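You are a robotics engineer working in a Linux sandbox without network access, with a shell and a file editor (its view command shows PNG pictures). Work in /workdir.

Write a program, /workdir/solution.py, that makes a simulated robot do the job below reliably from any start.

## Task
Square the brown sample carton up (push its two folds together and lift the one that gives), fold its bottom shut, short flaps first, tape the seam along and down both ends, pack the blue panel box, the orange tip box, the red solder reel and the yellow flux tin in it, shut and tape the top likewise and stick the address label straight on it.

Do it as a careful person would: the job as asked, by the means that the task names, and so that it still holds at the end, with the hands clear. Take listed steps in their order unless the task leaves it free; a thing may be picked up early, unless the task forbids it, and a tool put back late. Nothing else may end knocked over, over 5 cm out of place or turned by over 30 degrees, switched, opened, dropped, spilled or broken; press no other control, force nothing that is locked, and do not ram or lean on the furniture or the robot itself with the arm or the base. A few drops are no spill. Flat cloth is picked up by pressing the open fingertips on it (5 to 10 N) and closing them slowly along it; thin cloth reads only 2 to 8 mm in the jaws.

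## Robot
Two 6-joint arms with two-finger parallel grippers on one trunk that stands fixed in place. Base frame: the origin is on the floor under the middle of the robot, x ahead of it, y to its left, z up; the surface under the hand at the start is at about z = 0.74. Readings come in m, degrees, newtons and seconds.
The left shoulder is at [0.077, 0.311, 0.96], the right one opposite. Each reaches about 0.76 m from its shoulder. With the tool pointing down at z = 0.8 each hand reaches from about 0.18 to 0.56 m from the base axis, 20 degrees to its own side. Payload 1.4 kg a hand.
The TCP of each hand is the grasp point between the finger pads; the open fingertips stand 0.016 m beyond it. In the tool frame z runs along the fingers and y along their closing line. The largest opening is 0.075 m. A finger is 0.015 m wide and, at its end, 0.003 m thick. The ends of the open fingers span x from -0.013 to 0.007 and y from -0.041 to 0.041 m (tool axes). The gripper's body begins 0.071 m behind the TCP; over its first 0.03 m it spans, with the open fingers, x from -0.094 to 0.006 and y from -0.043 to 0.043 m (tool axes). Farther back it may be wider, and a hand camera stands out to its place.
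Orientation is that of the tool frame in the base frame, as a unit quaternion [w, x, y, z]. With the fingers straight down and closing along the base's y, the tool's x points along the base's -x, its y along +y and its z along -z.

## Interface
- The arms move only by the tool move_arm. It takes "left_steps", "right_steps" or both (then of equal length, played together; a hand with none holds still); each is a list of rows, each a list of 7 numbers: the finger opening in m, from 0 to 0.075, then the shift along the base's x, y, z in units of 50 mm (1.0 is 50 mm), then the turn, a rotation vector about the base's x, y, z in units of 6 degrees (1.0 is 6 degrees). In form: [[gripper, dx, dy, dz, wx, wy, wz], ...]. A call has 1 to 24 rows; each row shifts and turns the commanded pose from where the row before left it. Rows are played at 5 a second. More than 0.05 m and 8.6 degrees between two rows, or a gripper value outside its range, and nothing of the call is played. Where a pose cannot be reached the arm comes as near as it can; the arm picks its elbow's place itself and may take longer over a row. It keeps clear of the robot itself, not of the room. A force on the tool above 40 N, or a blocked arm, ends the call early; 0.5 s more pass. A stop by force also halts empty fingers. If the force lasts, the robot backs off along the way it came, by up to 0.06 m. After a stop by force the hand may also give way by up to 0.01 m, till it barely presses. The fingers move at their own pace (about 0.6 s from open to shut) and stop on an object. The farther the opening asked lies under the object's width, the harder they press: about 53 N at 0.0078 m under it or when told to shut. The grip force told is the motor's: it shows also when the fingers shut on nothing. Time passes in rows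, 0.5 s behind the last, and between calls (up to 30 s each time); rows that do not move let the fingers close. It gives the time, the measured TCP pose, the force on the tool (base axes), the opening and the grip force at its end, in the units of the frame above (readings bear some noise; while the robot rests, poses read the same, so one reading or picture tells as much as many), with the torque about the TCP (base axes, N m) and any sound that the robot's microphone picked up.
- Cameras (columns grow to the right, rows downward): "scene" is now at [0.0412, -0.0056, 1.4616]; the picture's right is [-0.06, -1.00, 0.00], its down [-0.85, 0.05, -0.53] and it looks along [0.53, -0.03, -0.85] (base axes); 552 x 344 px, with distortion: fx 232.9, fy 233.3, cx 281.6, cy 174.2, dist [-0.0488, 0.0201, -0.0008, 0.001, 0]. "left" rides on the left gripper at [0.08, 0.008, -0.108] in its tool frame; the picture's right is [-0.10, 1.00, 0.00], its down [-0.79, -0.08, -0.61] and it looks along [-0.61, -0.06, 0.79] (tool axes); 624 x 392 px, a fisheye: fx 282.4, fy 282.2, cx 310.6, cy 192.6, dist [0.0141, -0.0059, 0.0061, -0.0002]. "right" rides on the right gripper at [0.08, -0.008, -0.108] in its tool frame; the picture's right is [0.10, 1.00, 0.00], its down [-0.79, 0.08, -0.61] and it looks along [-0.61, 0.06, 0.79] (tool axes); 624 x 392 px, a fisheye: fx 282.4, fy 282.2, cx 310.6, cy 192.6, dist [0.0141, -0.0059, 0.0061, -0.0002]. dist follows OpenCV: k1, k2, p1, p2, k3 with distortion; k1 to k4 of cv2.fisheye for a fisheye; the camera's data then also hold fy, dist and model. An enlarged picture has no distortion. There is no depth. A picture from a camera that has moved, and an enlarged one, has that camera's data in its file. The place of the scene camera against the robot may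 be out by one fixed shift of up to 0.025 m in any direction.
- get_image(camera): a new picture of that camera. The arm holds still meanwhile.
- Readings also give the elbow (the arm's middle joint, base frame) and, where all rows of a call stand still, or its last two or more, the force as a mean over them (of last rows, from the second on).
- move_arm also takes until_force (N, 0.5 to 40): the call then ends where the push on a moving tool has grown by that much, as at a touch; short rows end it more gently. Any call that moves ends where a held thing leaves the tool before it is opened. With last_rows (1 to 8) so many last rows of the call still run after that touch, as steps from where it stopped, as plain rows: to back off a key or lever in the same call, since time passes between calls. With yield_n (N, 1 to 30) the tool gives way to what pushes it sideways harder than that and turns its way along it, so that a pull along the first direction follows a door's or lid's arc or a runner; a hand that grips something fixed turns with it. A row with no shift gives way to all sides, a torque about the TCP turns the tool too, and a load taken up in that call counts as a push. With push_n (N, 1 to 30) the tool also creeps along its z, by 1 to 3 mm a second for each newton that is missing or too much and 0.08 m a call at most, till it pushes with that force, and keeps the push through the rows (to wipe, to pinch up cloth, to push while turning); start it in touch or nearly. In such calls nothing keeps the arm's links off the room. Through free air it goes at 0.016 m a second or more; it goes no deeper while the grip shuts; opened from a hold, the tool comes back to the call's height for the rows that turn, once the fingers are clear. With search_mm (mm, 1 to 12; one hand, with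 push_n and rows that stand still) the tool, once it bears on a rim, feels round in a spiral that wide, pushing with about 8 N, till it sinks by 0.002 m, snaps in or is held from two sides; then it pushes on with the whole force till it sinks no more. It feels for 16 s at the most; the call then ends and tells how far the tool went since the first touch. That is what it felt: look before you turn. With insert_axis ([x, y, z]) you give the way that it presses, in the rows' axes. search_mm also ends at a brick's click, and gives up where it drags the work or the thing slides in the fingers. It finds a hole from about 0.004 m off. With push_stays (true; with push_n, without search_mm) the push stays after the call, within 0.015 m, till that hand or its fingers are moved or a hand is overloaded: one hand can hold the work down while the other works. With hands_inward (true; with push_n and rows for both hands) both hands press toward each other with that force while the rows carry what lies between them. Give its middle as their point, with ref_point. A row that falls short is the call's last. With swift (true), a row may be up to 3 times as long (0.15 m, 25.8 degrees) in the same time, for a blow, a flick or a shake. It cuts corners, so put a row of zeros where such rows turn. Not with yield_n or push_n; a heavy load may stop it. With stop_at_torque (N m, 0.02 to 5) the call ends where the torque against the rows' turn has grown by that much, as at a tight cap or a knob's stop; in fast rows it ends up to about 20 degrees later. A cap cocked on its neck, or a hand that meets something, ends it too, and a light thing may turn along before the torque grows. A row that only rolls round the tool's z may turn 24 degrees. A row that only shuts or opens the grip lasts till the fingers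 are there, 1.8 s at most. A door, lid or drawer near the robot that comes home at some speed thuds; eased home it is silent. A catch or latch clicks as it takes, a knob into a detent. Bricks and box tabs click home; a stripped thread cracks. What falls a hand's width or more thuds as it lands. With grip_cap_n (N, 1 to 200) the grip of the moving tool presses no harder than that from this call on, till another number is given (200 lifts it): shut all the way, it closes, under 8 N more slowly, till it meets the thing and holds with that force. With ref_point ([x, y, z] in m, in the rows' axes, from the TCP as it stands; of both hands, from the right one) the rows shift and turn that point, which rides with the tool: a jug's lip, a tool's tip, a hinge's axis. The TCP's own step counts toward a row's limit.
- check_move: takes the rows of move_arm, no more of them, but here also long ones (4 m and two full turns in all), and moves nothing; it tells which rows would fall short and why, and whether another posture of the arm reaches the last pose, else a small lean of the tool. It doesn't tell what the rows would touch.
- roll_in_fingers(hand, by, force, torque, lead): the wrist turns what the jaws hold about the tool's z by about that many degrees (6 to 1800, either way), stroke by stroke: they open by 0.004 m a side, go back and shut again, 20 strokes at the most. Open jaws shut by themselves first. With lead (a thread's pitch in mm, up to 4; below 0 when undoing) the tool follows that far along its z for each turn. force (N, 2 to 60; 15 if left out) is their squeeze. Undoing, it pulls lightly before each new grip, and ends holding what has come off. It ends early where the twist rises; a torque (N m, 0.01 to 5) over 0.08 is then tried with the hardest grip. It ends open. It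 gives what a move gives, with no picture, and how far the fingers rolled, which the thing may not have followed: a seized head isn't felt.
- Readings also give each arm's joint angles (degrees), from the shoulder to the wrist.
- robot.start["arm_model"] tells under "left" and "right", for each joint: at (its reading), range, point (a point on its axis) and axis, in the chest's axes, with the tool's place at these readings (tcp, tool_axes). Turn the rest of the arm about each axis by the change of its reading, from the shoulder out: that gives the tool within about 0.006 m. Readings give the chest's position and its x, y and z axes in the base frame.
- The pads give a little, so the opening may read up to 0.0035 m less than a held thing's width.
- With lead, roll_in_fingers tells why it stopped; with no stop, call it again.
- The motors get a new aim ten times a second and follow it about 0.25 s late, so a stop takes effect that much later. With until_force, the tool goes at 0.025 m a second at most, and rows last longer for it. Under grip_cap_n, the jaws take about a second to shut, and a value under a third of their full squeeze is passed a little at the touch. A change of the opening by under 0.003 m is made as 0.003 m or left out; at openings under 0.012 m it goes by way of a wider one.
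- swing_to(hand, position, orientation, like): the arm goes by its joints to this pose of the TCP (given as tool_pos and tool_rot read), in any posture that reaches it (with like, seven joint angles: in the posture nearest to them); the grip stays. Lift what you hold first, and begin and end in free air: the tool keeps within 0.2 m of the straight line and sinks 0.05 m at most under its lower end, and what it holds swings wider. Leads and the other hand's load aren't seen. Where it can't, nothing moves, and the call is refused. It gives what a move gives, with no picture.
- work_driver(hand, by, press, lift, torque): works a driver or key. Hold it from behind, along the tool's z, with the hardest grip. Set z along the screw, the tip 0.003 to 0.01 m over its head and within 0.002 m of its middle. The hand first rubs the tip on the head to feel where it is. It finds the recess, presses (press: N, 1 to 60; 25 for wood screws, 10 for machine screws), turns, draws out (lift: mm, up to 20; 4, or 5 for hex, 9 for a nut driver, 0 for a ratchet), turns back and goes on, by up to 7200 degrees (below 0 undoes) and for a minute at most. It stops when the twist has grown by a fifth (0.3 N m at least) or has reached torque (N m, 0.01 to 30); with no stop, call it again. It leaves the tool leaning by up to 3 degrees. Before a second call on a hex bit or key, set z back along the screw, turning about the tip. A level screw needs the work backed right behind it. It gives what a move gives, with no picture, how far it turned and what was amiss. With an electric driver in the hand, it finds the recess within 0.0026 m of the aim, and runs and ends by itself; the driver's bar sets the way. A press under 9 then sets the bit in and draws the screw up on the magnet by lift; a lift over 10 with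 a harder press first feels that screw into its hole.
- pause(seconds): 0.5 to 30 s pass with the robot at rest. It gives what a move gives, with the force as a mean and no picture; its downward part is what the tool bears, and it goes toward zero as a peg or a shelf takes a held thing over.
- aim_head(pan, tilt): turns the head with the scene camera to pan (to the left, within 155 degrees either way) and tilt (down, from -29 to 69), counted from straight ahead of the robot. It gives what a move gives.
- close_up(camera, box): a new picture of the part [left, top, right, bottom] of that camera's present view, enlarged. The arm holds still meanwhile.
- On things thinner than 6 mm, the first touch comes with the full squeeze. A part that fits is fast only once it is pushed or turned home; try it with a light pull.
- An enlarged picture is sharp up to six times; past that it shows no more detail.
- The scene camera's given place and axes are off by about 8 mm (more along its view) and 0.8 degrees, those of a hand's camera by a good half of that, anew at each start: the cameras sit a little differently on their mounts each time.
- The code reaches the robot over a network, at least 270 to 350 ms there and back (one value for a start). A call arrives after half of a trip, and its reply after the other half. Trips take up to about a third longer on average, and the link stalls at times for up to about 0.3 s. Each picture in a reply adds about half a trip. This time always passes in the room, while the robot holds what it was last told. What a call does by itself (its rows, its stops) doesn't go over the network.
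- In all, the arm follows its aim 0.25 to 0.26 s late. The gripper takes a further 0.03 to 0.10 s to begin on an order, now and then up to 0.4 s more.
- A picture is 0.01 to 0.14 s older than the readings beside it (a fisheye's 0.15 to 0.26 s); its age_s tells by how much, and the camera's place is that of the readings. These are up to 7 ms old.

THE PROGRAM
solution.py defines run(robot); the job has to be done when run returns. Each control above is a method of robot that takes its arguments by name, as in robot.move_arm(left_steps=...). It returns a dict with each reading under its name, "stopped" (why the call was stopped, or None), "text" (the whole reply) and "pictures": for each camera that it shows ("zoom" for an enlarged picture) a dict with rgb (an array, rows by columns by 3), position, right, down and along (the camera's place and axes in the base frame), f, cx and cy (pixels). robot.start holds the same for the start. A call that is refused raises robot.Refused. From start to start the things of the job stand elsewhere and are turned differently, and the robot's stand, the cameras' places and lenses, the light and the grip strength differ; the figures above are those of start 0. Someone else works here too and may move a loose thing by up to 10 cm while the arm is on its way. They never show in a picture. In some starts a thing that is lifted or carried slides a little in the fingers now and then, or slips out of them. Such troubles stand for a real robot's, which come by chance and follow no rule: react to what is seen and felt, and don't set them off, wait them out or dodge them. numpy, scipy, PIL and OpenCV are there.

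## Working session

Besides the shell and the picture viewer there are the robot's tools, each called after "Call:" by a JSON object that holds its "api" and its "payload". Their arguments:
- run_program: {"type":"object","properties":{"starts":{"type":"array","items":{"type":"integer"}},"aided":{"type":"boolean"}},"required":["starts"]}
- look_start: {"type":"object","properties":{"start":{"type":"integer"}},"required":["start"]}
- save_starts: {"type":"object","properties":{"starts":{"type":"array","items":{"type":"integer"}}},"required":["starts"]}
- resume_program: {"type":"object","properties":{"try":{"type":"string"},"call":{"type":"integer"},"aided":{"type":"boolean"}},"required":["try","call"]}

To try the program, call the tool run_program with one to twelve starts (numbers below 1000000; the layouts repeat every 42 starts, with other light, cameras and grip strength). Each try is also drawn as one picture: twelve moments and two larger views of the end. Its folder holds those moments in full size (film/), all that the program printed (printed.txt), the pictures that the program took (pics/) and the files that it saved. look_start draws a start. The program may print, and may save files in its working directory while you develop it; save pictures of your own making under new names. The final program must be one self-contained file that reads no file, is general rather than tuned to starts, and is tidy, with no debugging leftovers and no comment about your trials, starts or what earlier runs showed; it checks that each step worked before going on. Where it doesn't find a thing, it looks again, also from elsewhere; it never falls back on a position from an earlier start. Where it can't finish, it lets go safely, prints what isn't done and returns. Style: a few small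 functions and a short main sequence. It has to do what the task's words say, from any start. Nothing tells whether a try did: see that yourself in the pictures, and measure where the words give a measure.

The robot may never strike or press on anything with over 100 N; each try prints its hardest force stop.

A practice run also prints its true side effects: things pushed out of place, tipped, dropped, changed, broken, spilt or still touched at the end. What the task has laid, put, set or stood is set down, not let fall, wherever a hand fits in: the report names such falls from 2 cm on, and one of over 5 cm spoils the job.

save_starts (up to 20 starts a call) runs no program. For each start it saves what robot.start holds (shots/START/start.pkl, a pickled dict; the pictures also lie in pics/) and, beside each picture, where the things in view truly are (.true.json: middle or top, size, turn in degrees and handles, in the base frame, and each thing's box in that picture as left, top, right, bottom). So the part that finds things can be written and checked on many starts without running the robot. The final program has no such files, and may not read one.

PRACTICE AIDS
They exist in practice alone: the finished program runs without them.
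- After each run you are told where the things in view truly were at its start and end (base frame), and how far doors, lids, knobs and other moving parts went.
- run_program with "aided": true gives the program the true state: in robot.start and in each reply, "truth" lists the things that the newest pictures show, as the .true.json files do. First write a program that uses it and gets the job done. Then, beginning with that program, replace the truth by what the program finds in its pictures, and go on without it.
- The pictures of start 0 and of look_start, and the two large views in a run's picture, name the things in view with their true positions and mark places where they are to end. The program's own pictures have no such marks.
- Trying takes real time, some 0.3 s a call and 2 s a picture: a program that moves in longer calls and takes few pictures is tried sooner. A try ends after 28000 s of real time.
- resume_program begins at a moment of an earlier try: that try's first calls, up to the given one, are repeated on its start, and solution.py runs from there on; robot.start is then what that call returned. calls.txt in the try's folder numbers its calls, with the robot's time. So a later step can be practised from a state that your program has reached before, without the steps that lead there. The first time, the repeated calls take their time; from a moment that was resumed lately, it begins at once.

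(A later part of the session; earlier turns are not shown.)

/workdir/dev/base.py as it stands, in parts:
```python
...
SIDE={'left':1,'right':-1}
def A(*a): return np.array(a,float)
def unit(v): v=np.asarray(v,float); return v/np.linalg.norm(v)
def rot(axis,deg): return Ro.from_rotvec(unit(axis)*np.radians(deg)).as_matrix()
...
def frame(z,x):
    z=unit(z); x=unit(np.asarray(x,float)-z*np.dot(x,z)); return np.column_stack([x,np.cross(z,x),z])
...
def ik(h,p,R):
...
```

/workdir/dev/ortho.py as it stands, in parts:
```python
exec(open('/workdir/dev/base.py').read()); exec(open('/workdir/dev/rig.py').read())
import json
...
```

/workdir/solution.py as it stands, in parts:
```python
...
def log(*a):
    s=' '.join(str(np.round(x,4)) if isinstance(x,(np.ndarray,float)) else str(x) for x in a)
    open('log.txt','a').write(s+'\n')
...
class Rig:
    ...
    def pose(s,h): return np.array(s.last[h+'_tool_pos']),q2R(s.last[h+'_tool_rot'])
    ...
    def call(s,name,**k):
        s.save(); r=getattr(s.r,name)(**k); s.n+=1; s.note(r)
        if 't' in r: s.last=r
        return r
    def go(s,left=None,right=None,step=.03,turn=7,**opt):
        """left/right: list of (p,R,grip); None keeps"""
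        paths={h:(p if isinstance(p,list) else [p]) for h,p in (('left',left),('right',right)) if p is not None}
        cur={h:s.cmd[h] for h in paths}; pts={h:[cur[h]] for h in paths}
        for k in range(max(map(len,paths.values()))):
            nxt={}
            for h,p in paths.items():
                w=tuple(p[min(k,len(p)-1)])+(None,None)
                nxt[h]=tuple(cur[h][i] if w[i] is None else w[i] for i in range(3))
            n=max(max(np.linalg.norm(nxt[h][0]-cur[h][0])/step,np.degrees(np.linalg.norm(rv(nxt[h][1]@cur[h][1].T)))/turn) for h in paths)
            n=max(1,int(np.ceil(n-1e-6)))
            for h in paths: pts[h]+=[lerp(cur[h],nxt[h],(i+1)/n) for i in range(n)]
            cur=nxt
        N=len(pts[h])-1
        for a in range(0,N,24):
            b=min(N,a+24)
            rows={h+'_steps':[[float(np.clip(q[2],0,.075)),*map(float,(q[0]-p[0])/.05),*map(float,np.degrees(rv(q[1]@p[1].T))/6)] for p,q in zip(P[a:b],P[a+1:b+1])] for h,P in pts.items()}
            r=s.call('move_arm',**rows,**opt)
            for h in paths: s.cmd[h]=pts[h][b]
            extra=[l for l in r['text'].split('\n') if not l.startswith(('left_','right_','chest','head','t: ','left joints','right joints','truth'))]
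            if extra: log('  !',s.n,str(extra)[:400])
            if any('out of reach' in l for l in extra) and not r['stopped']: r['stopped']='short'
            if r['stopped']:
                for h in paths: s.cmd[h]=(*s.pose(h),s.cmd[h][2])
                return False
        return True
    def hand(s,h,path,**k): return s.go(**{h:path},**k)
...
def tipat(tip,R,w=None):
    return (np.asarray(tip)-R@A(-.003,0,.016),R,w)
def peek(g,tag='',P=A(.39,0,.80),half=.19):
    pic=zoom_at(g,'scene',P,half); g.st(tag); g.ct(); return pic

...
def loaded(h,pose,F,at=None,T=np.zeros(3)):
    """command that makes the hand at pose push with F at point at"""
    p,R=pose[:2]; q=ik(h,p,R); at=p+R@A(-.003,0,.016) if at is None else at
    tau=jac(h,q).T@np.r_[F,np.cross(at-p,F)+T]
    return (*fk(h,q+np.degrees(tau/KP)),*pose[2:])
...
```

View /workdir/view/a.png

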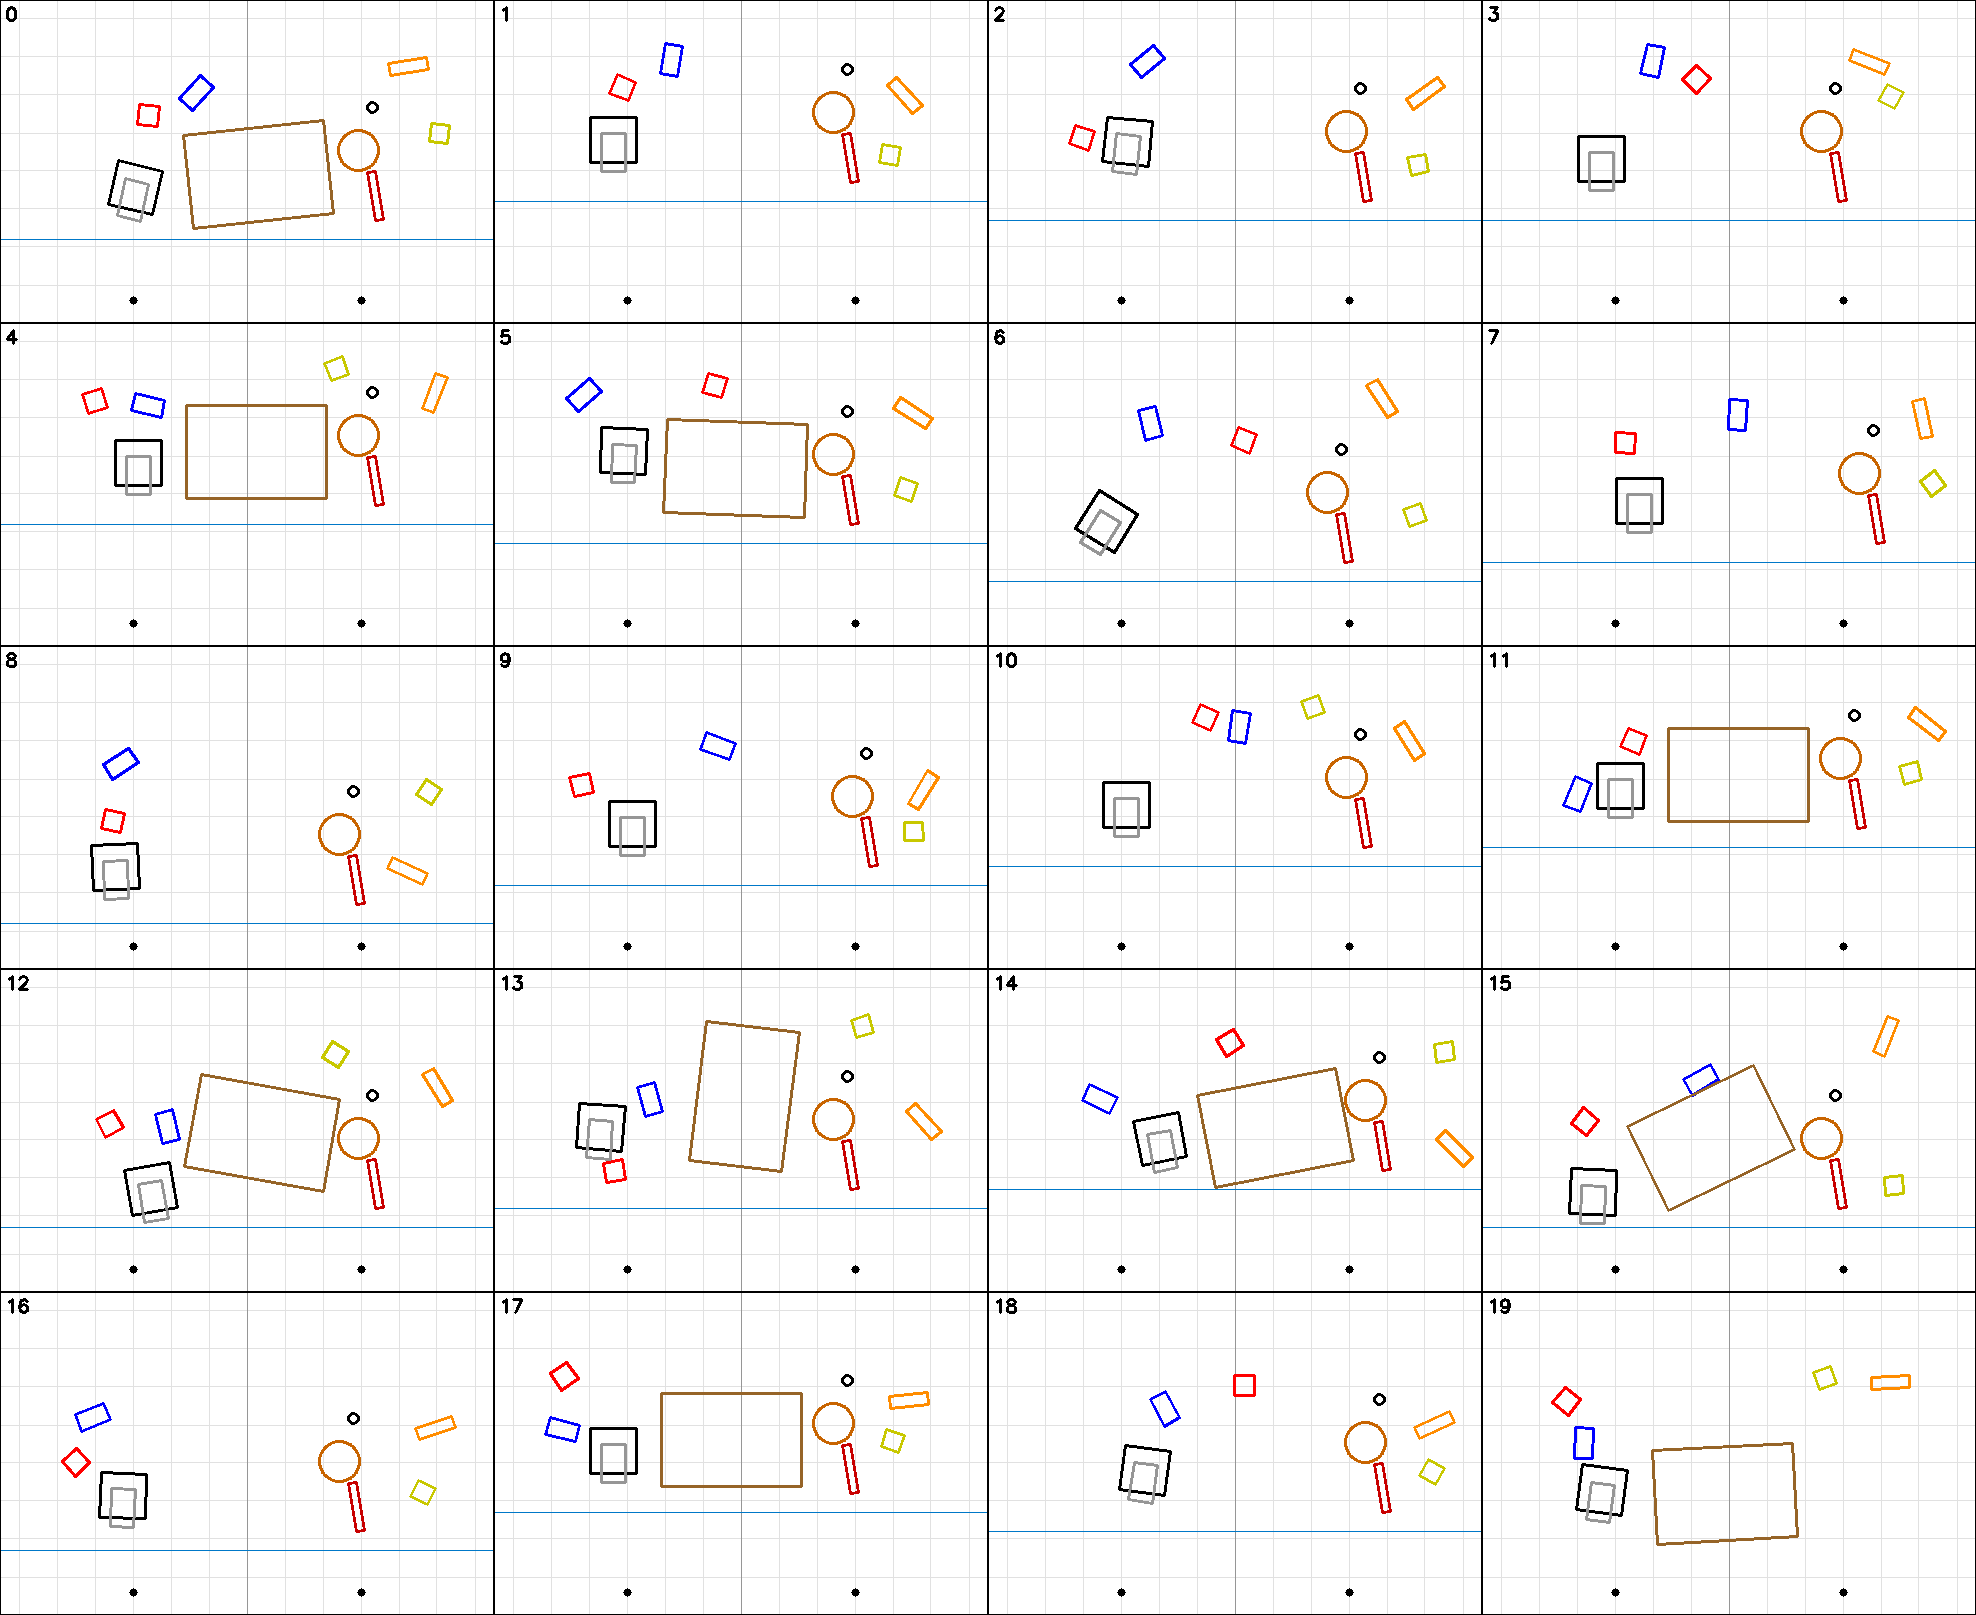

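```bash
cd /workdir && for r in 013 014 015; do echo "== $r"; sed -n '/^def run/,$p' runs/${r}_start0/solution.py; head -c 1500 runs/${r}_start0/log.txt; done
```

```text
== 013
def run(robot):
    g=Rig(robot); g.scene=SCENE
    l,r=g.cmd['left'],g.cmd['right']
    g.go(left=[(l[0]+A(0,.03,-.02),),(A(.37,.12,.85),DOWN)],right=(A(.37,-.2,.85),DOWN)); resync(g)
    peek(g,'free'); c,u,v=cpose(g)
    a=c-.05*u; b=c+.17*u
    g.go(left=tipat(a+.03*Z,DOWN,0),right=tipat(b+.03*Z,DOWN,0))
    g.go(left=tipat(a+.002*Z,DOWN),right=tipat(b+.002*Z,DOWN),step=.004)
    c2=A(.35,.0,.74); u2=rot(Z,-92)@X
    a2=c2-.05*u2; b2=c2+.17*u2
    g.go(left=loaded('left',tipat(a2+.002*Z,DOWN),unit(a2-a)*2),right=loaded('right',tipat(b2+.002*Z,DOWN),unit(b2-b)*2),step=.006); g.st('dragged')
    g.go(left=tipat(a2+.07*Z,DOWN),right=tipat(b2+.07*Z,DOWN))
    peek(g,'free'); c,u,v=cpose(g)
    RL=lambda t: rot(v,-t)@frame(-Z,-v)
    RR=lambda t: rot(v,t)@frame(-Z,-v)
    L=c-.125*u-.01*v; Rr=c+.275*u-.01*v; tl=28; tr=22
    g.go(left=[tipat(L+.07*Z,RL(tl),0),tipat(L+.015*Z,RL(tl),0)],right=[tipat(Rr+.07*Z,RR(tr),0),tipat(Rr+.015*Z,RR(tr),0)])
    g.go(left=tipat(L-.008*Z,RL(tl)),right=tipat(Rr-.008*Z,RR(tr)),step=.004)
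    peek(g,'down')
    zl=tipof(g,'left')[2]-.74; zr=tipof(g,'right')[2]-.74; log(zl,zr)
    L=L+Z*(zl-.001)+.02*u; Rr=Rr+Z*(zr+.002)-.022*u
    for F in (0,4,10,15,20,25):
        g.go(left=loaded('left',tipat(L,RL(tl)),F*u-Z*1),right=loaded('right',tipat(Rr,RR(tr)),-F*u),step=.004); peek(g,'F%d'%F)
#2 t=35.0 free L [0.3713 0.114  0.8523] e [0 0 0] F [ 5 -2 -1] w 0.0 R [ 0.3715 -0.1991  0.8537] e [0 0 0] F [ 0 -1  1] w 0.0
    C [0.374, -0.041, 0.742] -88.0 0 [0.22, 0.096, 0.004] bbf=0 btf=0 bw=178 lbf=0 ltf=0 lw=2 rbf=0 rw=2
#5 t=42.7 dragged L [0.3453 0.0506 0.7663] e [  6 -12  10] F [ 2 -2  3] w 0.0 R [ 0.3476 -0.1666  0.7675] e [15 -2  9] F [ 2 -2  6] w 0.0
#7 t=44.2 free L [0.3478 0.05   0.8251] e [-1  0 -1] F [-1  0  0] w 0.0 R [ 0.3399 -0.1702  0.822 ] e [-1  0 -4] F [ 3  1 -2] w 0.0
    C [0.348, -0.001, 0.742] -90.0 0 [0.22, 0.096, 0.004] bbf=0 btf=0 bw=178 ftf=0 lbf=0 ltf=0 lw=2 rbf=0 rw=2
#10 t=48.9 down L [0.336  0.1305 0.7547] e [ 1 -1  9] F [-1  1  5] w 0.0 R [ 0.3376 -0.2801  0.7573] e [ 3  2 10] F [-3  0  8] w 0.0
    C [0.348, -0.001, 0.742] -90.0 0 [0.22, 0.096, 0.004] bbf=0 bw=178 fbf=0 lbf=0 ltf=0 lw=2 rbf=0 rw=2
0.0006 0.0025
#12 t=51.7 F0 L [0.3351 0.127  0.7556] e [ 1 14  4] F [1 6 6] w 0.0 R [ 0.3353 -0.2606  0.7568] e [ 0 -1 -3] F [ 2 -1 -1] w 0.0
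    C [0.35, 0.007, 0.742] -91.0 0 [0.22, 0.096, 0.004] bbf=0 bw=178 fbf=0 lbf=0 ltf=0 lw=2 rbf=0 rw=2
#14 t=54.1 F4 L [0.3349 0.1196 0.7558] e [-3 21 -3] F [0 6 2] w 0.0 R [ 0.3352 -0.259   0.7578] e [  2 -14  -6] F [ 1 -5  0] w 0.0
    C [0.35, 0.007, 0.742] -91.0 0 [0.22, 0.096, 0.004] bbf=0 bw=178 fbf=0 lbf=0 ltf=0 lw=2 rbf=0 rw=2
#16 t=56.8 F10 L [0.3353 0.1173 0.7565] e [ -6  41 -15] F [-1 12  3] w 0.0 R [ 0.3362 -0.2579  0.7585] e [  7 -34 -14] F [  0 -11   0] w 0.0
    C [0.35, 0.006, 0.742] -90== 014
def run(robot):
    g=Rig(robot); g.scene=SCENE; g.n=36
    c=A(.348,-.001,.74); u=-Y; v=X
    RL=lambda t: rot(v,-t)@frame(-Z,-v)
    RR=lambda t: rot(v,t)@frame(-Z,-v)
    L=c-.125*u-.01*v; Rr=c+.275*u-.01*v; tl=28; tr=22
    L=L+Z*(.0006-.001)+.02*u; Rr=Rr+Z*(.0025+.002)-.022*u
    g.cmd={'left':loaded('left',tipat(L,RL(tl),0),15*u-Z),'right':loaded('right',tipat(Rr,RR(tr),0),-15*u)}
    g.st()
    for th,F in ((3,15),(6,15),(10,12),(16,8),(25,6),(40,4),(55,3)):
        t=np.radians(th); d=.15*((np.cos(t)-1)*u+np.sin(t)*Z)
        g.go(left=loaded('left',tipat(L,RL(tl)),F*u-Z*1),right=loaded('right',tipat(Rr+d,RR(tr+th/3)),-F*u),step=.004); peek(g,'th%d'%th)
#36 t=59.5  L [0.3357 0.116  0.7569] e [ -7  57 -27] F [ 0 16  2] w 0.0 R [ 0.3375 -0.257   0.7586] e [ 12 -51 -22] F [  0 -14  -1] w 0.0
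#38 t=60.9 th3 L [0.3357 0.116  0.7568] e [ -7  57 -27] F [ 0 16  3] w 0.0 R [ 0.3366 -0.2573  0.7651] e [ 11 -50 -24] F [  0 -14  -1] w 0.0
    C [0.35, 0.006, 0.744] -90.0 1 [0.22, 0.096, 0.004] bbf=0 btf=0 bw=178 fbf=0 ftf=0 lbf=0 ltf=0 lw=2
#40 t=62.9 th6 L [0.3357 0.116  0.7568] e [ -7  57 -27] F [-1 17  4] w 0.0 R [ 0.3354 -0.2572  0.7724] e [ 10 -50 -25] F [  1 -13   0] w 0.0
    C [0.35, 0.006, 0.746] -91.0 2 [0.22, 0.096, 0.004] bbf=0 btf=0 bw=178 fbf=0 ftf=0 lbf=0 ltf=0 lw=2
#42 t=65.0 th10 L [0.3358 0.1164 0.7567] e [ -6  47 -20] F [ 2 12  3] w 0.0 R [ 0.3337 -0.2579  0.7817] e [  7 -41 -21] F [-3 -9  1] w 0.0
    C [0.35, 0.006, 0.749] -91.0 4 [0.22, 0.096, 0.004] bbf=0 btf=0 bw=178 fbf=0 ftf=0 lbf=0 ltf=0 lw=2
#44 t=67.4 th16 L [0.3354 0.1165 0.7562] e [ -5  33 -11] F [1 8 3] w 0.0 R [ 0.334  -0.2585  0.7953] e [  4 -31 -16] F [ 1 -7 -1] w 0.0
    C [0.35, 0.005, 0.753] -91.0 6 [0.22, 0.096, 0.004] bbf=0 btf=0 bw=178 fbf=0 ftf=0 lbf=0 ltf=0 lw=2
#46 t=69.8 th25 L [0.3353 0.1169 0.7559] e [-4 26 -7] F [1 8 4] w 0.0 R [ 0.3366 -0.2555  0.8168] e [  5 -28 -14] F [ 0 -7  1] w 0.0
    C [0.35, 0.006, 0.76] -90.0 9 [0.22, 0.096, 0.004] bbf=0 btf=0 bw=178 fbf=0 ftf=0 lbf=0 ltf=0 lw=2
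#48 t=73.0 th40 L [0.3354 0.1173 0.7559] e [-2 19 -3] F [1 7 4] w 0.0 R [ 0.341  -0.2486  0.847 ] e [  8 -33 -13] F [  2 -10   2] w 0.0
    C [0.352, 0.0== 015
def run(robot):
    g=Rig(robot); g.scene=SCENE; g.n=40
    c=A(.348,-.001,.74); u=-Y; v=X
    RL=lambda t: rot(v,-t)@frame(-Z,-v)
    RR=lambda t: rot(v,t)@frame(-Z,-v)
    L=c-.125*u-.01*v; Rr=c+.275*u-.01*v; tl=28; tr=22
    L=L+Z*(.0006-.001)+.02*u; Rr=Rr+Z*(.0025+.002)-.022*u
    g.cmd={'left':loaded('left',tipat(L,RL(tl),0),25*u-Z),'right':loaded('right',tipat(Rr,RR(tr),0),-25*u)}
    g.st()
    for th,F in ((2,25),(5,25),(9,22),(15,15),(25,9),(40,5),(55,4)):
        t=np.radians(th); d=.15*((np.cos(t)-1)*u+np.sin(t)*Z)
        g.go(left=loaded('left',tipat(L,RL(tl)),F*u-Z*1),right=loaded('right',tipat(Rr+d,RR(tr+th/3)),-F*u),step=.004); peek(g,'th%d'%th)
#40 t=64.5  L [0.3364 0.1133 0.7578] e [ -6  86 -53] F [ 0 25  1] w 0.0 R [ 0.3389 -0.2549  0.7603] e [ 21 -80 -40] F [  0 -24   0] w 0.0
#42 t=65.8 th2 L [0.3364 0.1133 0.7577] e [ -6  86 -53] F [ 0 25  2] w 0.0 R [ 0.338  -0.2552  0.764 ] e [ 20 -80 -42] F [  1 -22  -1] w 0.0
    C [0.351, 0.006, 0.742] -90.0 0 [0.22, 0.096, 0.004] bbf=0 bw=176 fbf=0 lbf=0 ltf=0 lw=3 rbf=0 rw=3
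#44 t=67.8 th5 L [0.3364 0.1132 0.7577] e [ -6  86 -53] F [ 0 25  3] w 0.0 R [ 0.3377 -0.2545  0.7734] e [ 20 -78 -41] F [  2 -24   1] w 0.0
    C [0.351, 0.006, 0.742] -90.0 0 [0.22, 0.096, 0.004] bbf=0 bw=172 fbf=0 lbf=0 ltf=0 lw=7 rbf=0 rw=7
#46 t=70.1 th9 L [0.3363 0.1137 0.7576] e [ -7  77 -45] F [ 3 22 -2] w 0.0 R [ 0.3348 -0.2546  0.7817] e [ 15 -69 -37] F [  0 -18   0] w 0.0
    C [0.35, 0.005, 0.742] -91.0 0 [0.22, 0.096, 0.004] bbf=0 bw=168 fbf=0 lbf=0 ltf=0 lw=11 rbf=0 rw=11
#48 t=73.0 th15 L [0.3366 0.1147 0.7571] e [ -6  56 -27] F [ 0 14  1] w 0.0 R [ 0.3335 -0.2536  0.7973] e [  9 -48 -24] F [  0 -11   2] w 0.0
    C [0.35, 0.004, 0.742] -91.0 0 [0.22, 0.096, 0.004] bbf=0 bw=163 fbf=0 lbf=0 ltf=0 lw=16 rbf=0 rw=16
#50 t=75.8 th25 L [0.3362 0.1155 0.7566] e [ -5  36 -13] F [2 9 1] w 0.0 R [ 0.3337 -0.2462  0.8211] e [  4 -28 -14] F [ 0 -8  2] w 0.0
    C [0.35, 0.004, 0.742] -91.0 0 [0.22, 0.096, 0.004] bbf=0 btf=0 bw=153 fbf=0 lbf=0 ltf=0 lw=26 rbf=0 rw=26
#52 t=78.5 th40 L [0.3362 0.116  0.756 ] e [-2 21 -5] F [0 7 3] w 0.0 R [ 0.334  -0.2242  0.8547] e [  2 -12  -7] F [ 2 -4 -1] w 0.0
```

```bash
cd /workdir && cat > dev/e9.py <<'E'
def run(robot):
    g=Rig(robot)
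    u=-Y; v=X
    RL=lambda t: rot(v,-t)@frame(-Z,-v)
    RR=lambda t: rot(v,t)@frame(-Z,-v)
    c=A(.345,-.062,.74); w=.03; P=A(.37,-.02,.8)
    H=c+.11*u+.002*Z-.01*v; L=c-.113*u-.01*v
    def vee(th,F,off=0):
        t=np.radians(th); e=H+.152*(np.cos(t)*u+np.sin(t)*Z); b=np.cos(t/2)*u+np.sin(t/2)*Z
        return loaded('right',tipat(e-b*((w/2)/np.tan(t/2)-off),RR(min(55,90-th/2)),w),F)
    g.go(left=tipat(L+.001*Z,RL(38)),right=vee(57,0*Z,.05))
    g.go(right=vee(57,0*Z,.005),step=.008); peek(g,'in',P)
    g.go(left=loaded('left',tipat(L,RL(38)),1.5*u),right=[vee(t,-2*u-Z*max(0,t-65)/5) for t in (65,75,85,90)],step=.008); peek(g,'90',P)
    g.go(right=vee(92,-2*u-8*Z),step=.008)
    g.go(left=[tipat(L-.02*u+.01*Z,RL(38)),tipat(L-.07*u+.12*Z,RL(38)),tipat(L-.2*u+.2*Z,RL(20))]); peek(g,'leftoff',P)
    g.go(right=[vee(t,-1.5*u-Z*f) for t,f in ((100,7),(110,6),(120,5))],step=.008); peek(g,'120',P)
    g.go(right=[vee(t,-1*u-Z*f) for t,f in ((130,4),(140,3),(148,3))],step=.008); peek(g,'148',P)
    g.go(right=[vee(t,-Z*f) for t,f in ((140,2),(130,2),(120,2),(110,1),(100,1),(90,0))],step=.008); peek(g,'back',P)
    g.go(right=vee(85,0*Z,.05),step=.008); peek(g,'off',P)
    g.call('pause',seconds=15); peek(g,'wait',P)
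E
dev/state 17 78 && dev/mk dev/_state.py dev/e9.py
```

```text
10:45:35
```

Call:
{"api": "resume_program", "payload": {"try": "017_start0", "call": 78, "aided": true}}

```text
start 0: the program ran to its end; ended at 173 s after 18 calls; force stops 0; side effects: none; picture: runs/020_start0/film.png
truly, at the start (base frame, m): brown sample carton middle [0.383, 0.045, 0.742], turned -84.0 degrees; blue panel box middle [0.605, 0.133, 0.759], turned -42.0 degrees; brown sample carton inside top [0.341, 0.041, 0.818], turned -84.0 degrees; orange tip box middle [0.675, -0.425, 0.752], turned 100.0 degrees; red solder reel middle [0.546, 0.259, 0.756], turned 84.0 degrees; yellow flux tin middle [0.498, -0.507, 0.755], turned 174.0 degrees; address label middle [0.324, 0.3, 0.815], turned -103.0 degrees; label feeder middle [0.356, 0.293, 0.777], turned -103.0 degrees; red tape gun middle [0.419, -0.306, 0.769], turned 10.0 degrees; brown sample carton right bottom flap middle [0.32, -0.148, 0.744], turned to -0.0 degrees (shut 90.0, open 0.0); brown sample carton back bottom flap middle [0.313, -0.113, 0.751], turned to 0.0 degrees (shut 90.0, open 0.0); brown sample carton right wall middle [0.402, -0.139, 0.744], turned to 2.0 degrees (shut 90.0, open 0.0)
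truly, at the end (base frame, m): brown sample carton middle [0.342, -0.067, 0.742], turned -90.0 degrees; blue panel box middle [0.605, 0.133, 0.759], turned -42.0 degrees; orange tip box middle [0.675, -0.425, 0.752], turned 100.0 degrees; red solder reel middle [0.546, 0.259, 0.756], turned 84.0 degrees; yellow flux tin middle [0.498, -0.507, 0.755], turned 174.0 degrees; address label middle [0.324, 0.3, 0.815], turned -103.0 degrees; brown sample carton right wall middle [0.342, -0.183, 0.818], turned to 86.6 degrees (shut 90.0, open 0.0); brown sample carton right bottom flap middle [0.259, -0.183, 0.818], turned to 0.1 degrees (shut 90.0, open 0.0); brown sample carton right top flap middle [0.424, -0.184, 0.818], turned to 0.1 degrees (shut 90.0, open 0.0); brown sample carton back wall middle [0.342, -0.076, 0.895], turned to 93.4 degrees (shut 90.0, open 0.0); brown sample carton back bottom flap middle [0.256, -0.075, 0.895], turned to 0.0 degrees (shut 90.0, open 0.0); brown sample carton back top flap middle [0.429, -0.076, 0.895], turned to 0.0 degrees (shut 90.0, open 0.0); label feeder middle [0.356, 0.293, 0.777], turned -103.0 degrees; red tape gun middle [0.419, -0.356, 0.769], turned -4.0 degrees; brown sample carton left wall middle [0.343, 0.041, 0.819], turned to 86.6 degrees (shut 90.0, open 0.0); brown sample carton front bottom flap middle [0.256, -0.066, 0.742], turned to 0.1 degrees (shut 90.0, open 0.0)
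truly, parts that move: brown sample carton right bottom flap turns from 90 (shut) to 0 (open) degrees: -0 at the start, -0 to 0.1 on the way, 0.1 at the end; brown sample carton back bottom flap turns from 90 (shut) to 0 (open) degrees: 0 at the start, 0 to 0 on the way, 0 at the end; brown sample carton right wall turns from 90 (shut) to 0 (open) degrees: 2 at the start, 2 to 135 on the way, 86.6 at the end; brown sample carton left wall turns from 90 (shut) to 0 (open) degrees: 117 at the start, 56.8 to 135 on the way, 86.6 at the end; brown sample carton left bottom flap turns from 90 (shut) to 0 (open) degrees: 0.1 at the start, 0.1 to 0.1 on the way, 0.1 at the end; brown sample carton left top flap turns from 90 (shut) to 0 (open) degrees: 0 at the start, 0 to 0 on the way, 0 at the end; brown sample carton right top flap turns from 90 (shut) to 0 (open) degrees: 0.1 at the start, 0.1 to 0.1 on the way, 0.1 at the end; brown sample carton back wall turns from 90 (shut) to 0 (open) degrees: 63 at the start, 45 to 123.2 on the way, 93.4 at the end
```

```bash
cd /workdir && cat $(dev/last)/log.txt; dev/v 3 480
```

```text
#81 t=131.7 in L [0.331  0.0601 0.7556] e [-1 -1  2] F [ 1  0 -2] w 0.0 R [ 0.3296 -0.2478  0.8648] e [-2  0 -3] F [ 1 -1  0] w 0.03
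    C [0.345, -0.062, 0.742] -90.0 0 [0.22, 0.096, 0.004] bbf=0 btf=0 bw=123 fbf=0 lbf=0 ltf=0 lw=56 rbf=0 rtf=0 rw=56
#83 t=135.4 90 L [0.332  0.0589 0.7558] e [-1  3  0] F [0 1 0] w 0.0 R [ 0.3328 -0.1725  0.8911] e [3 3 8] F [ 2 -1  4] w 0.0314
    C [0.345, -0.058, 0.742] -90.0 0 [0.22, 0.096, 0.004] bbf=0 btf=0 bw=90 fbf=0 lbf=0 ltf=0 lw=89 rbf=0 rtf=0 rw=89
#86 t=140.4 leftoff L [0.331  0.2549 0.956 ] e [-1 -2  1] F [-1 -2 -2] w 0.0 R [ 0.3332 -0.1672  0.8904] e [ 4  9 16] F [ 0 -1  7] w 0.0314
    C [0.345, -0.058, 0.742] -90.0 0 [0.22, 0.096, 0.004] bbf=0 btf=0 bw=88 fbf=0 lbf=0 lw=91 rbf=0 rtf=0 rw=91
  ! 87 ['stopped in row 6 (right hand): the held thing left the tool; the commanded pose is now the measured one']
#88 t=143.3 120 L [0.3312 0.2544 0.9556] e [-1 -2  1] F [1 0 0] w 0.0 R [ 0.3345 -0.1254  0.8915] e [0 0 0] F [ 0 -1  0] w 0.03
    C [0.346, -0.049, 0.742] -90.0 0 [0.22, 0.096, 0.004] bbf=0 btf=0 bw=75 fbf=0 lbf=0 lw=104 rbf=0 rtf=0 rw=104
#90 t=147.6 148 L [0.3311 0.2545 0.9557] e [-1 -2  1] F [ 0  0 -1] w 0.0 R [ 0.3364 -0.0369  0.8591] e [ 5 10 31] F [-2 -6 13] w 0.0303
    C [0.348, -0.03, 0.742] -90.0 0 [0.22, 0.096, 0.004] bbf=0 btf=0 bw=45 fbf=0 lw=135 rbf=0 rtf=0 rw=135
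#92 t=153.4 back L [0.3311 0.2545 0.9557] e [-1 -2  1] F [0 0 1] w 0.0 R [ 0.3301 -0.1747  0.8924] e [-2 -2 -2] F [-2  2  0] w 0.03
    C [0.342, -0.067, 0.742] -90.0 0 [0.22, 0.096, 0.004] bbf=0 btf=0 bw=86 fbf=0 lw=93 rbf=0 rtf=0 rw=93
#94 t=156.3 off L [0.3312 0.2546 0.9557] e [-1 -2  1] F [0 0 0] w 0.0 R [ 0.3299 -0.223   0.9247] e [-2 -1 -2] F [-2  2  0] w 0.03
    C [0.342, -0.067, 0.742] -90.0 0 [0.22, 0.096, 0.004] bbf=0 btf=0 bw=93 fbf=0 lw=86 rbf=0 rtf=0 rw=86
#96 t=172.7 wait L [0.3312 0.2546 0.9557] e [-1 -2  1] F [ 0 -1  0] w 0.0 R [ 0.3301 -0.223   0.9248] e [-2 -1 -2] F [0 1 1] w 0.03
    C [0.342, -0.067, 0.742] -90.0 0 [0.22, 0.096, 0.004] bbf=0 btf=0 bw=93 fbf=0 lw=86 rbf=0 rtf=0 rw=86
```

View /workdir/view/a.png

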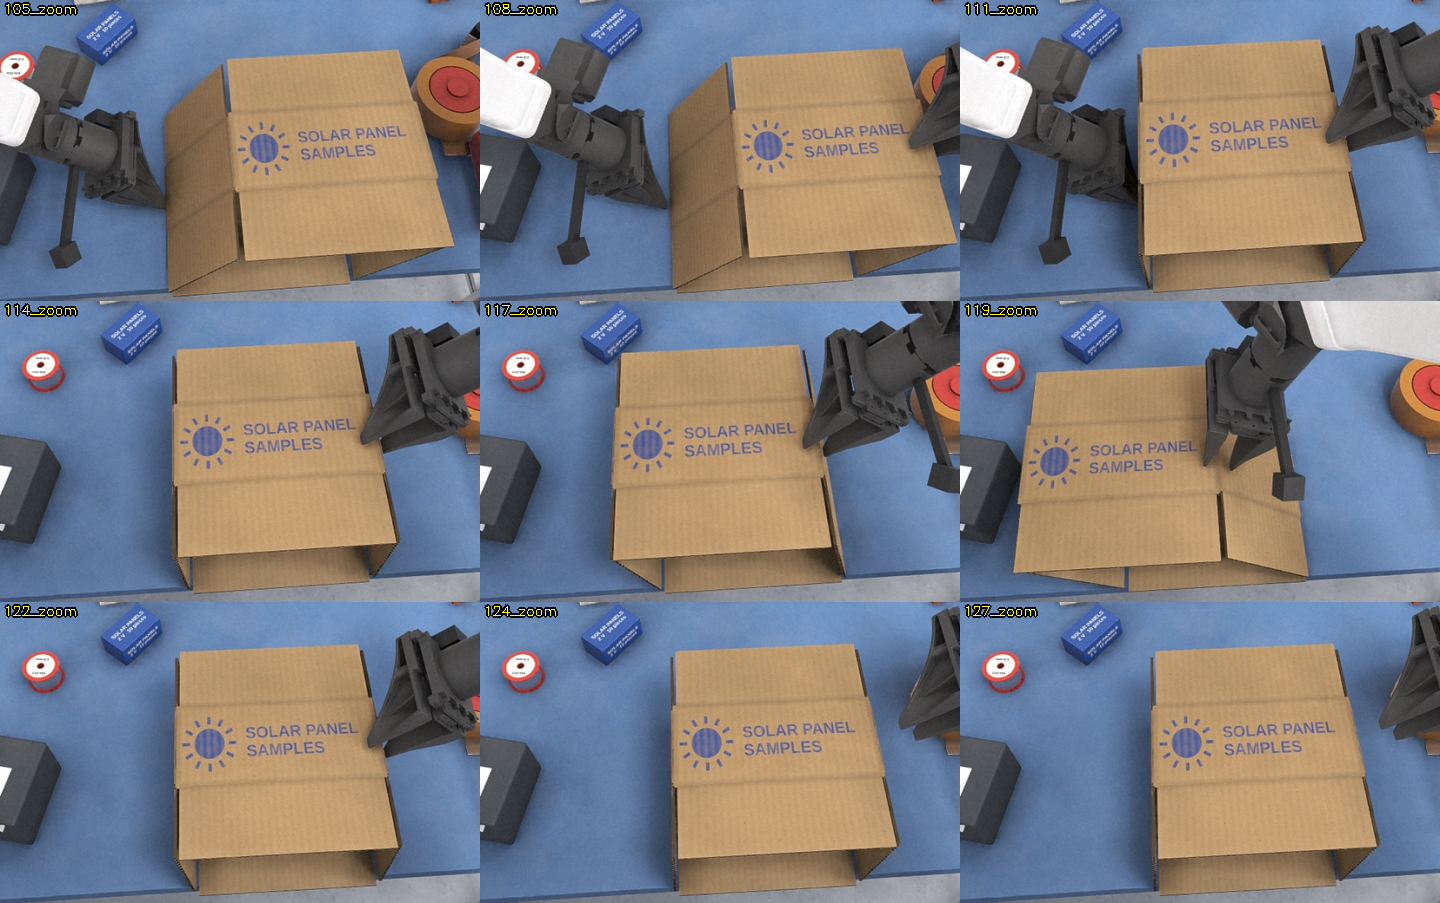

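```bash
cd /workdir && python3 - <<'E'
s=open('dev/rig.py').read()
s=s.replace("""            if r['stopped']:
                for h in paths: s.cmd[h]=(*s.pose(h),s.cmd[h][2])
                return False
""","""            if r['stopped']:
                for h in paths: s.cmd[h]=(*s.pose(h),s.cmd[h][2])
                return False
""")
s+='''
CORNER=A(.006,0,.015)
def sidehand(h,P,u,F,lean=30,roll=50,Fx=0*Z):
    """closed fingertips' corner at P, pushing along the carton's axis u (u points right)"""
    s=SIDE[h]; n=s*u; v=np.cross(Z,u)
    R=rot(np.cross(Z,n),-lean)@frame(-Z,-v*np.cos(np.radians(roll))+n*np.sin(np.radians(roll)))
    return loaded(h,(P-R@CORNER,R,0),F*n+Fx,P)
def both(c,u,half,F,**k):
    return {h:sidehand(h,c-SIDE[h]*half*u,u,F,**k) for h in SIDE}
def path2(L): return {h:[x[h] for x in L] for h in SIDE}
'''
open('dev/rig.py','w').write(s)
E
cat > dev/e10.py <<'E'
def run(robot):
    g=Rig(robot)
    u=-Y; v=X; P=A(.37,-.05,.86)
    c=A(.342-.036,-.071,.8185)
    for h,p in both(c,u,.113,0).items(): log(h,ik(h,*p[:2]),p[1][:,2],p[1][:,0])
    g.go(**path2([both(c+.12*Z,u,.16,0),both(c,u,.14,0)]))
    g.go(**path2([both(c,u,.113,0),both(c,u,.113,4)]),step=.008); peek(g,'held',P,.2)
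    for dx,z in ((0,.86),(.0,.895),(.02,.915),(.06,.925),(.10,.91),(.11,.90)):
        g.go(**both(A(c[0]+dx,-.03 if z>.9 else c[1],z),u,.113,4),step=.008); peek(g,'z%.3f'%z,P,.2)
    c=A(c[0]+.11,-.03,.9)
    g.go(**path2([both(c,u,.113,0),both(c,u,.15,0)]),step=.008); peek(g,'off',P,.2)
E
dev/state 20 94 && dev/mk dev/_state.py dev/e10.py
```

```text
10:47:15
```

Call:
{"api": "resume_program", "payload": {"try": "020_start0", "call": 94, "aided": true}}

```text
start 0: the program ran to its end; ended at 183 s after 17 calls; force stops 0; side effects: none; picture: runs/021_start0/film.png
truly, at the start (base frame, m): brown sample carton middle [0.383, 0.045, 0.742], turned -84.0 degrees; blue panel box middle [0.605, 0.133, 0.759], turned -42.0 degrees; brown sample carton inside top [0.341, 0.041, 0.818], turned -84.0 degrees; orange tip box middle [0.675, -0.425, 0.752], turned 100.0 degrees; red solder reel middle [0.546, 0.259, 0.756], turned 84.0 degrees; yellow flux tin middle [0.498, -0.507, 0.755], turned 174.0 degrees; address label middle [0.324, 0.3, 0.815], turned -103.0 degrees; label feeder middle [0.356, 0.293, 0.777], turned -103.0 degrees; red tape gun middle [0.419, -0.306, 0.769], turned 10.0 degrees; brown sample carton right bottom flap middle [0.32, -0.148, 0.744], turned to -0.0 degrees (shut 90.0, open 0.0); brown sample carton back bottom flap middle [0.313, -0.113, 0.751], turned to 0.0 degrees (shut 90.0, open 0.0); brown sample carton right wall middle [0.402, -0.139, 0.744], turned to 2.0 degrees (shut 90.0, open 0.0)
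truly, at the end (base frame, m): brown sample carton middle [0.338, -0.03, 0.864], turned -88.0 degrees; blue panel box middle [0.605, 0.133, 0.759], turned -42.0 degrees; brown sample carton inside top [0.414, -0.027, 0.906], turned -88.0 degrees; orange tip box middle [0.675, -0.425, 0.752], turned 100.0 degrees; red solder reel middle [0.546, 0.259, 0.756], turned 84.0 degrees; yellow flux tin middle [0.498, -0.507, 0.755], turned 174.0 degrees; address label middle [0.324, 0.3, 0.815], turned -103.0 degrees; brown sample carton right bottom flap middle [0.418, -0.15, 0.946], turned to 0.1 degrees (shut 90.0, open 0.0); brown sample carton right wall middle [0.419, -0.15, 0.864], turned to 81.6 degrees (shut 90.0, open 0.0); brown sample carton left bottom flap middle [0.41, 0.074, 0.946], turned to 0.0 degrees (shut 90.0, open 0.0); brown sample carton left wall middle [0.41, 0.074, 0.864], turned to 81.6 degrees (shut 90.0, open 0.0); brown sample carton left top flap middle [0.41, 0.074, 0.782], turned to 0.0 degrees (shut 90.0, open 0.0); brown sample carton right top flap middle [0.418, -0.15, 0.782], turned to 0.1 degrees (shut 90.0, open 0.0); brown sample carton back bottom flap middle [0.491, -0.046, 0.95], turned to 0.0 degrees (shut 90.0, open 0.0); brown sample carton back wall middle [0.491, -0.046, 0.864], turned to 98.4 degrees (shut 90.0, open 0.0); brown sample carton front bottom flap middle [0.338, -0.03, 0.95], turned to 0.1 degrees (shut 90.0, open 0.0)
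truly, parts that move: brown sample carton right bottom flap turns from 90 (shut) to 0 (open) degrees: -0 at the start, -0 to 0.1 on the way, 0.1 at the end; brown sample carton back bottom flap turns from 90 (shut) to 0 (open) degrees: 0 at the start, 0 to 0 on the way, 0 at the end; brown sample carton right wall turns from 90 (shut) to 0 (open) degrees: 2 at the start, 2 to 135 on the way, 81.6 at the end; brown sample carton left wall turns from 90 (shut) to 0 (open) degrees: 56.9 at the start, 56.8 to 135 on the way, 81.6 at the end; brown sample carton left bottom flap turns from 90 (shut) to 0 (open) degrees: 0.1 at the start, 0 to 0.1 on the way, 0 at the end; brown sample carton left top flap turns from 90 (shut) to 0 (open) degrees: 0 at the start, 0 to 0 on the way, 0 at the end; brown sample carton front bottom flap turns from 90 (shut) to 0 (open) degrees: 0.1 at the start, 0.1 to 0.1 on the way, 0.1 at the end; brown sample carton right top flap turns from 90 (shut) to 0 (open) degrees: 0.1 at the start, 0.1 to 0.1 on the way, 0.1 at the end
```

```bash
cd /workdir && cat $(dev/last)/log.txt; dev/v 3 480
```

```text
left [ 25.7535  20.6314 128.3137  16.9724  63.2348  79.1199] [ 0.    -0.5   -0.866] [-0.6428 -0.6634  0.383 ]
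right [ -1.6106  18.3265 131.0479  31.5553  60.0131  48.1404] [ 0.     0.5   -0.866] [-0.6428  0.6634  0.383 ]
#97 t=162.6 held L [0.3084 0.0496 0.8325] e [-5  9 -6] F [1 4 0] w 0.0 R [ 0.3075 -0.1962  0.826 ] e [ -1 -11 -10] F [ 0 -4 -1] w 0.0
    C [0.343, -0.067, 0.742] -90.0 0 [0.22, 0.096, 0.004] bbf=0 btf=0 bw=94 fbf=0 lbf=0 ltf=0 lw=86 rbf=0 rtf=0 rw=85
#99 t=165.1 z0.860 L [0.3079 0.0504 0.8716] e [-4  9 -9] F [-1  4 -1] w 0.0 R [ 0.3066 -0.196   0.8665] e [ -2 -11 -11] F [-1 -4 -2] w 0.0
    C [0.321, -0.068, 0.775] -90.0 15 [0.22, 0.096, 0.004] bbf=0 bw=94 fbf=0 lbf=0 ltf=0 lw=85 rbf=0 rtf=0 rw=85
#101 t=167.6 z0.895 L [0.3078 0.0506 0.9059] e [-4  9 -9] F [-2  4 -1] w 0.0 R [ 0.3073 -0.1961  0.9009] e [ -1 -11 -11] F [ 0 -2 -1] w 0.0
    C [0.296, -0.068, 0.809] -90.0 32 [0.22, 0.096, 0.004] bbf=0 bw=94 fbf=0 lbf=0 ltf=0 lw=85 rbf=0 rtf=0 rw=85
#103 t=170.5 z0.915 L [0.3282 0.0907 0.9271] e [-2  8 -6] F [ 0  3 -1] w 0.0 R [ 0.3286 -0.1559  0.9231] e [ -1 -12  -9] F [ 0 -4 -2] w 0.0
    C [0.29, -0.029, 0.838] -90.0 50 [0.22, 0.096, 0.004] bbf=0 bw=94 fbf=0 lbf=0 ltf=0 lw=85 rbf=0 rtf=0 rw=85
#105 t=173.1 z0.925 L [0.3663 0.0913 0.9359] e [-3  9 -7] F [-5  4 -2] w 0.0 R [ 0.3674 -0.1546  0.9332] e [ -1 -12  -9] F [-2 -4 -1] w 0.0
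    C [0.298, -0.029, 0.872] -89.0 77 [0.22, 0.096, 0.004] bbf=0 bw=94 fbf=0 lbf=0 ltf=0 lw=85 rbf=0 rtf=0 rw=85
#107 t=175.7 z0.910 L [0.4074 0.0916 0.9208] e [-2 11 -7] F [-3  3 -1] w 0.0 R [ 0.4081 -0.1541  0.9181] e [  0 -13  -9] F [-2 -2  0] w 0.0
    C [0.329, -0.028, 0.873] -89.0 90 [0.22, 0.096, 0.004] bbf=0 bw=94 fbf=0 lbf=0 ltf=0 lw=85 rbf=0 rtf=0 rw=85
#109 t=178.3 z0.900 L [0.4176 0.0501 0.9144] e [-1 11 -5] F [3 4 1] w 0.0 R [ 0.4169 -0.195   0.9081] e [ -1 -13  -9] F [-1 -3 -1] w 0.0
    C [0.338, -0.068, 0.866] -89.0 90 [0.22, 0.096, 0.004] bbf=0 bw=94 fbf=0 lbf=0 ltf=0 lw=85 rbf=0 rtf=0 rw=85
#111 t=182.1 off L [0.4191 0.129  0.9085] e [-1 -2 -2] F [ 2  0 -1] w 0.0 R [ 0.4181 -0.193   0.9081] e [-2 -2 -3] F [-2  0  0] w 0.0
    C [0.338, -0.03, 0.864] -88.0 90 [0.22, 0.096, 0.004] bbf=0 bw=98 fbf=0 lbf=0 ltf=0 lw=81 rbf=0 rtf=0 rw=81
```

View /workdir/view/a.png

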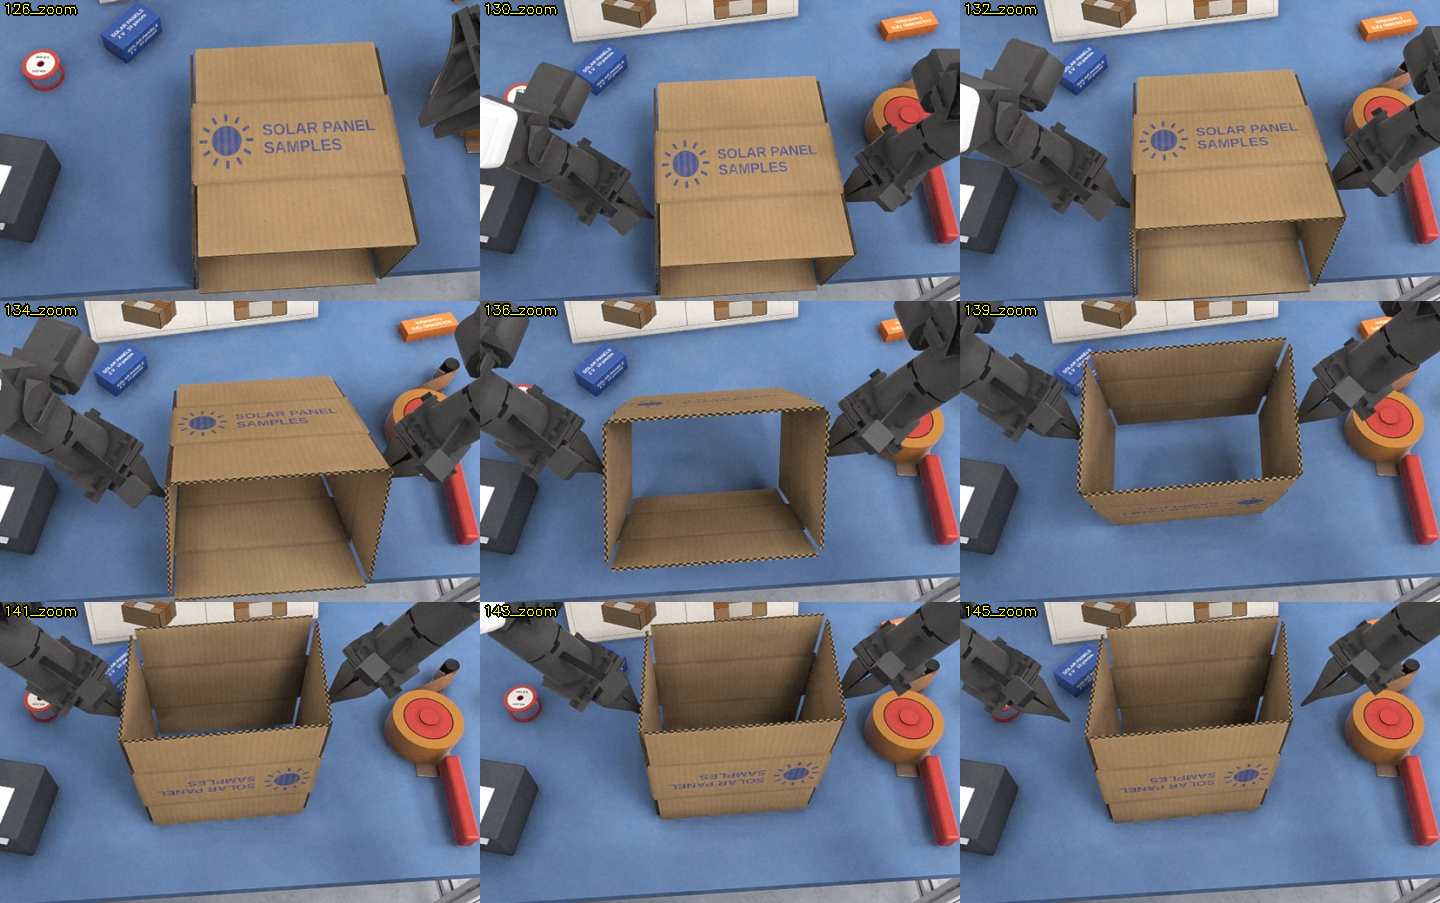

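```bash
cd /workdir && cat > dev/e11.py <<'E'
def run(robot):
    g=Rig(robot)
    c=A(.4145,-.038,.9085); u=unit(A(.009,-.224,0)); v=np.cross(Z,u); P=A(.41,-.04,.9)
    def fl(a,r=.05,lean=15):
        o={}
        for h,s in SIDE.items():
            n=s*u; t=np.radians(a); R=rot(np.cross(Z,n),-lean)@rot(u,20)@frame(-Z,-v)
            o[h]=tipat(c-.112*n+r*(np.sin(t)*n+np.cos(t)*Z)+.005*(-np.cos(t)*n+np.sin(t)*Z)-.005*v,R,0)
        return o
    for h,p in fl(0).items(): log(h,ik(h,*p[:2]),p[1][:,2])
    g.go(**path2([fl(-40,.06),fl(-15,.05)]))
    for top in (90,120,145):
        g.go(**path2([fl(a) for a in np.linspace(0 if top==90 else 30,top,8)]),step=.01); peek(g,'in%d'%top,P,.16)
        g.go(**path2([fl(a) for a in np.linspace(top,20,5)]),step=.015); peek(g,'out',P,.16)
    g.go(**fl(-10,.12)); g.call('pause',seconds=20); peek(g,'wait',P,.16)
E
dev/state 21 111 && dev/mk dev/_state.py dev/e11.py
```

```text
10:48:38
```

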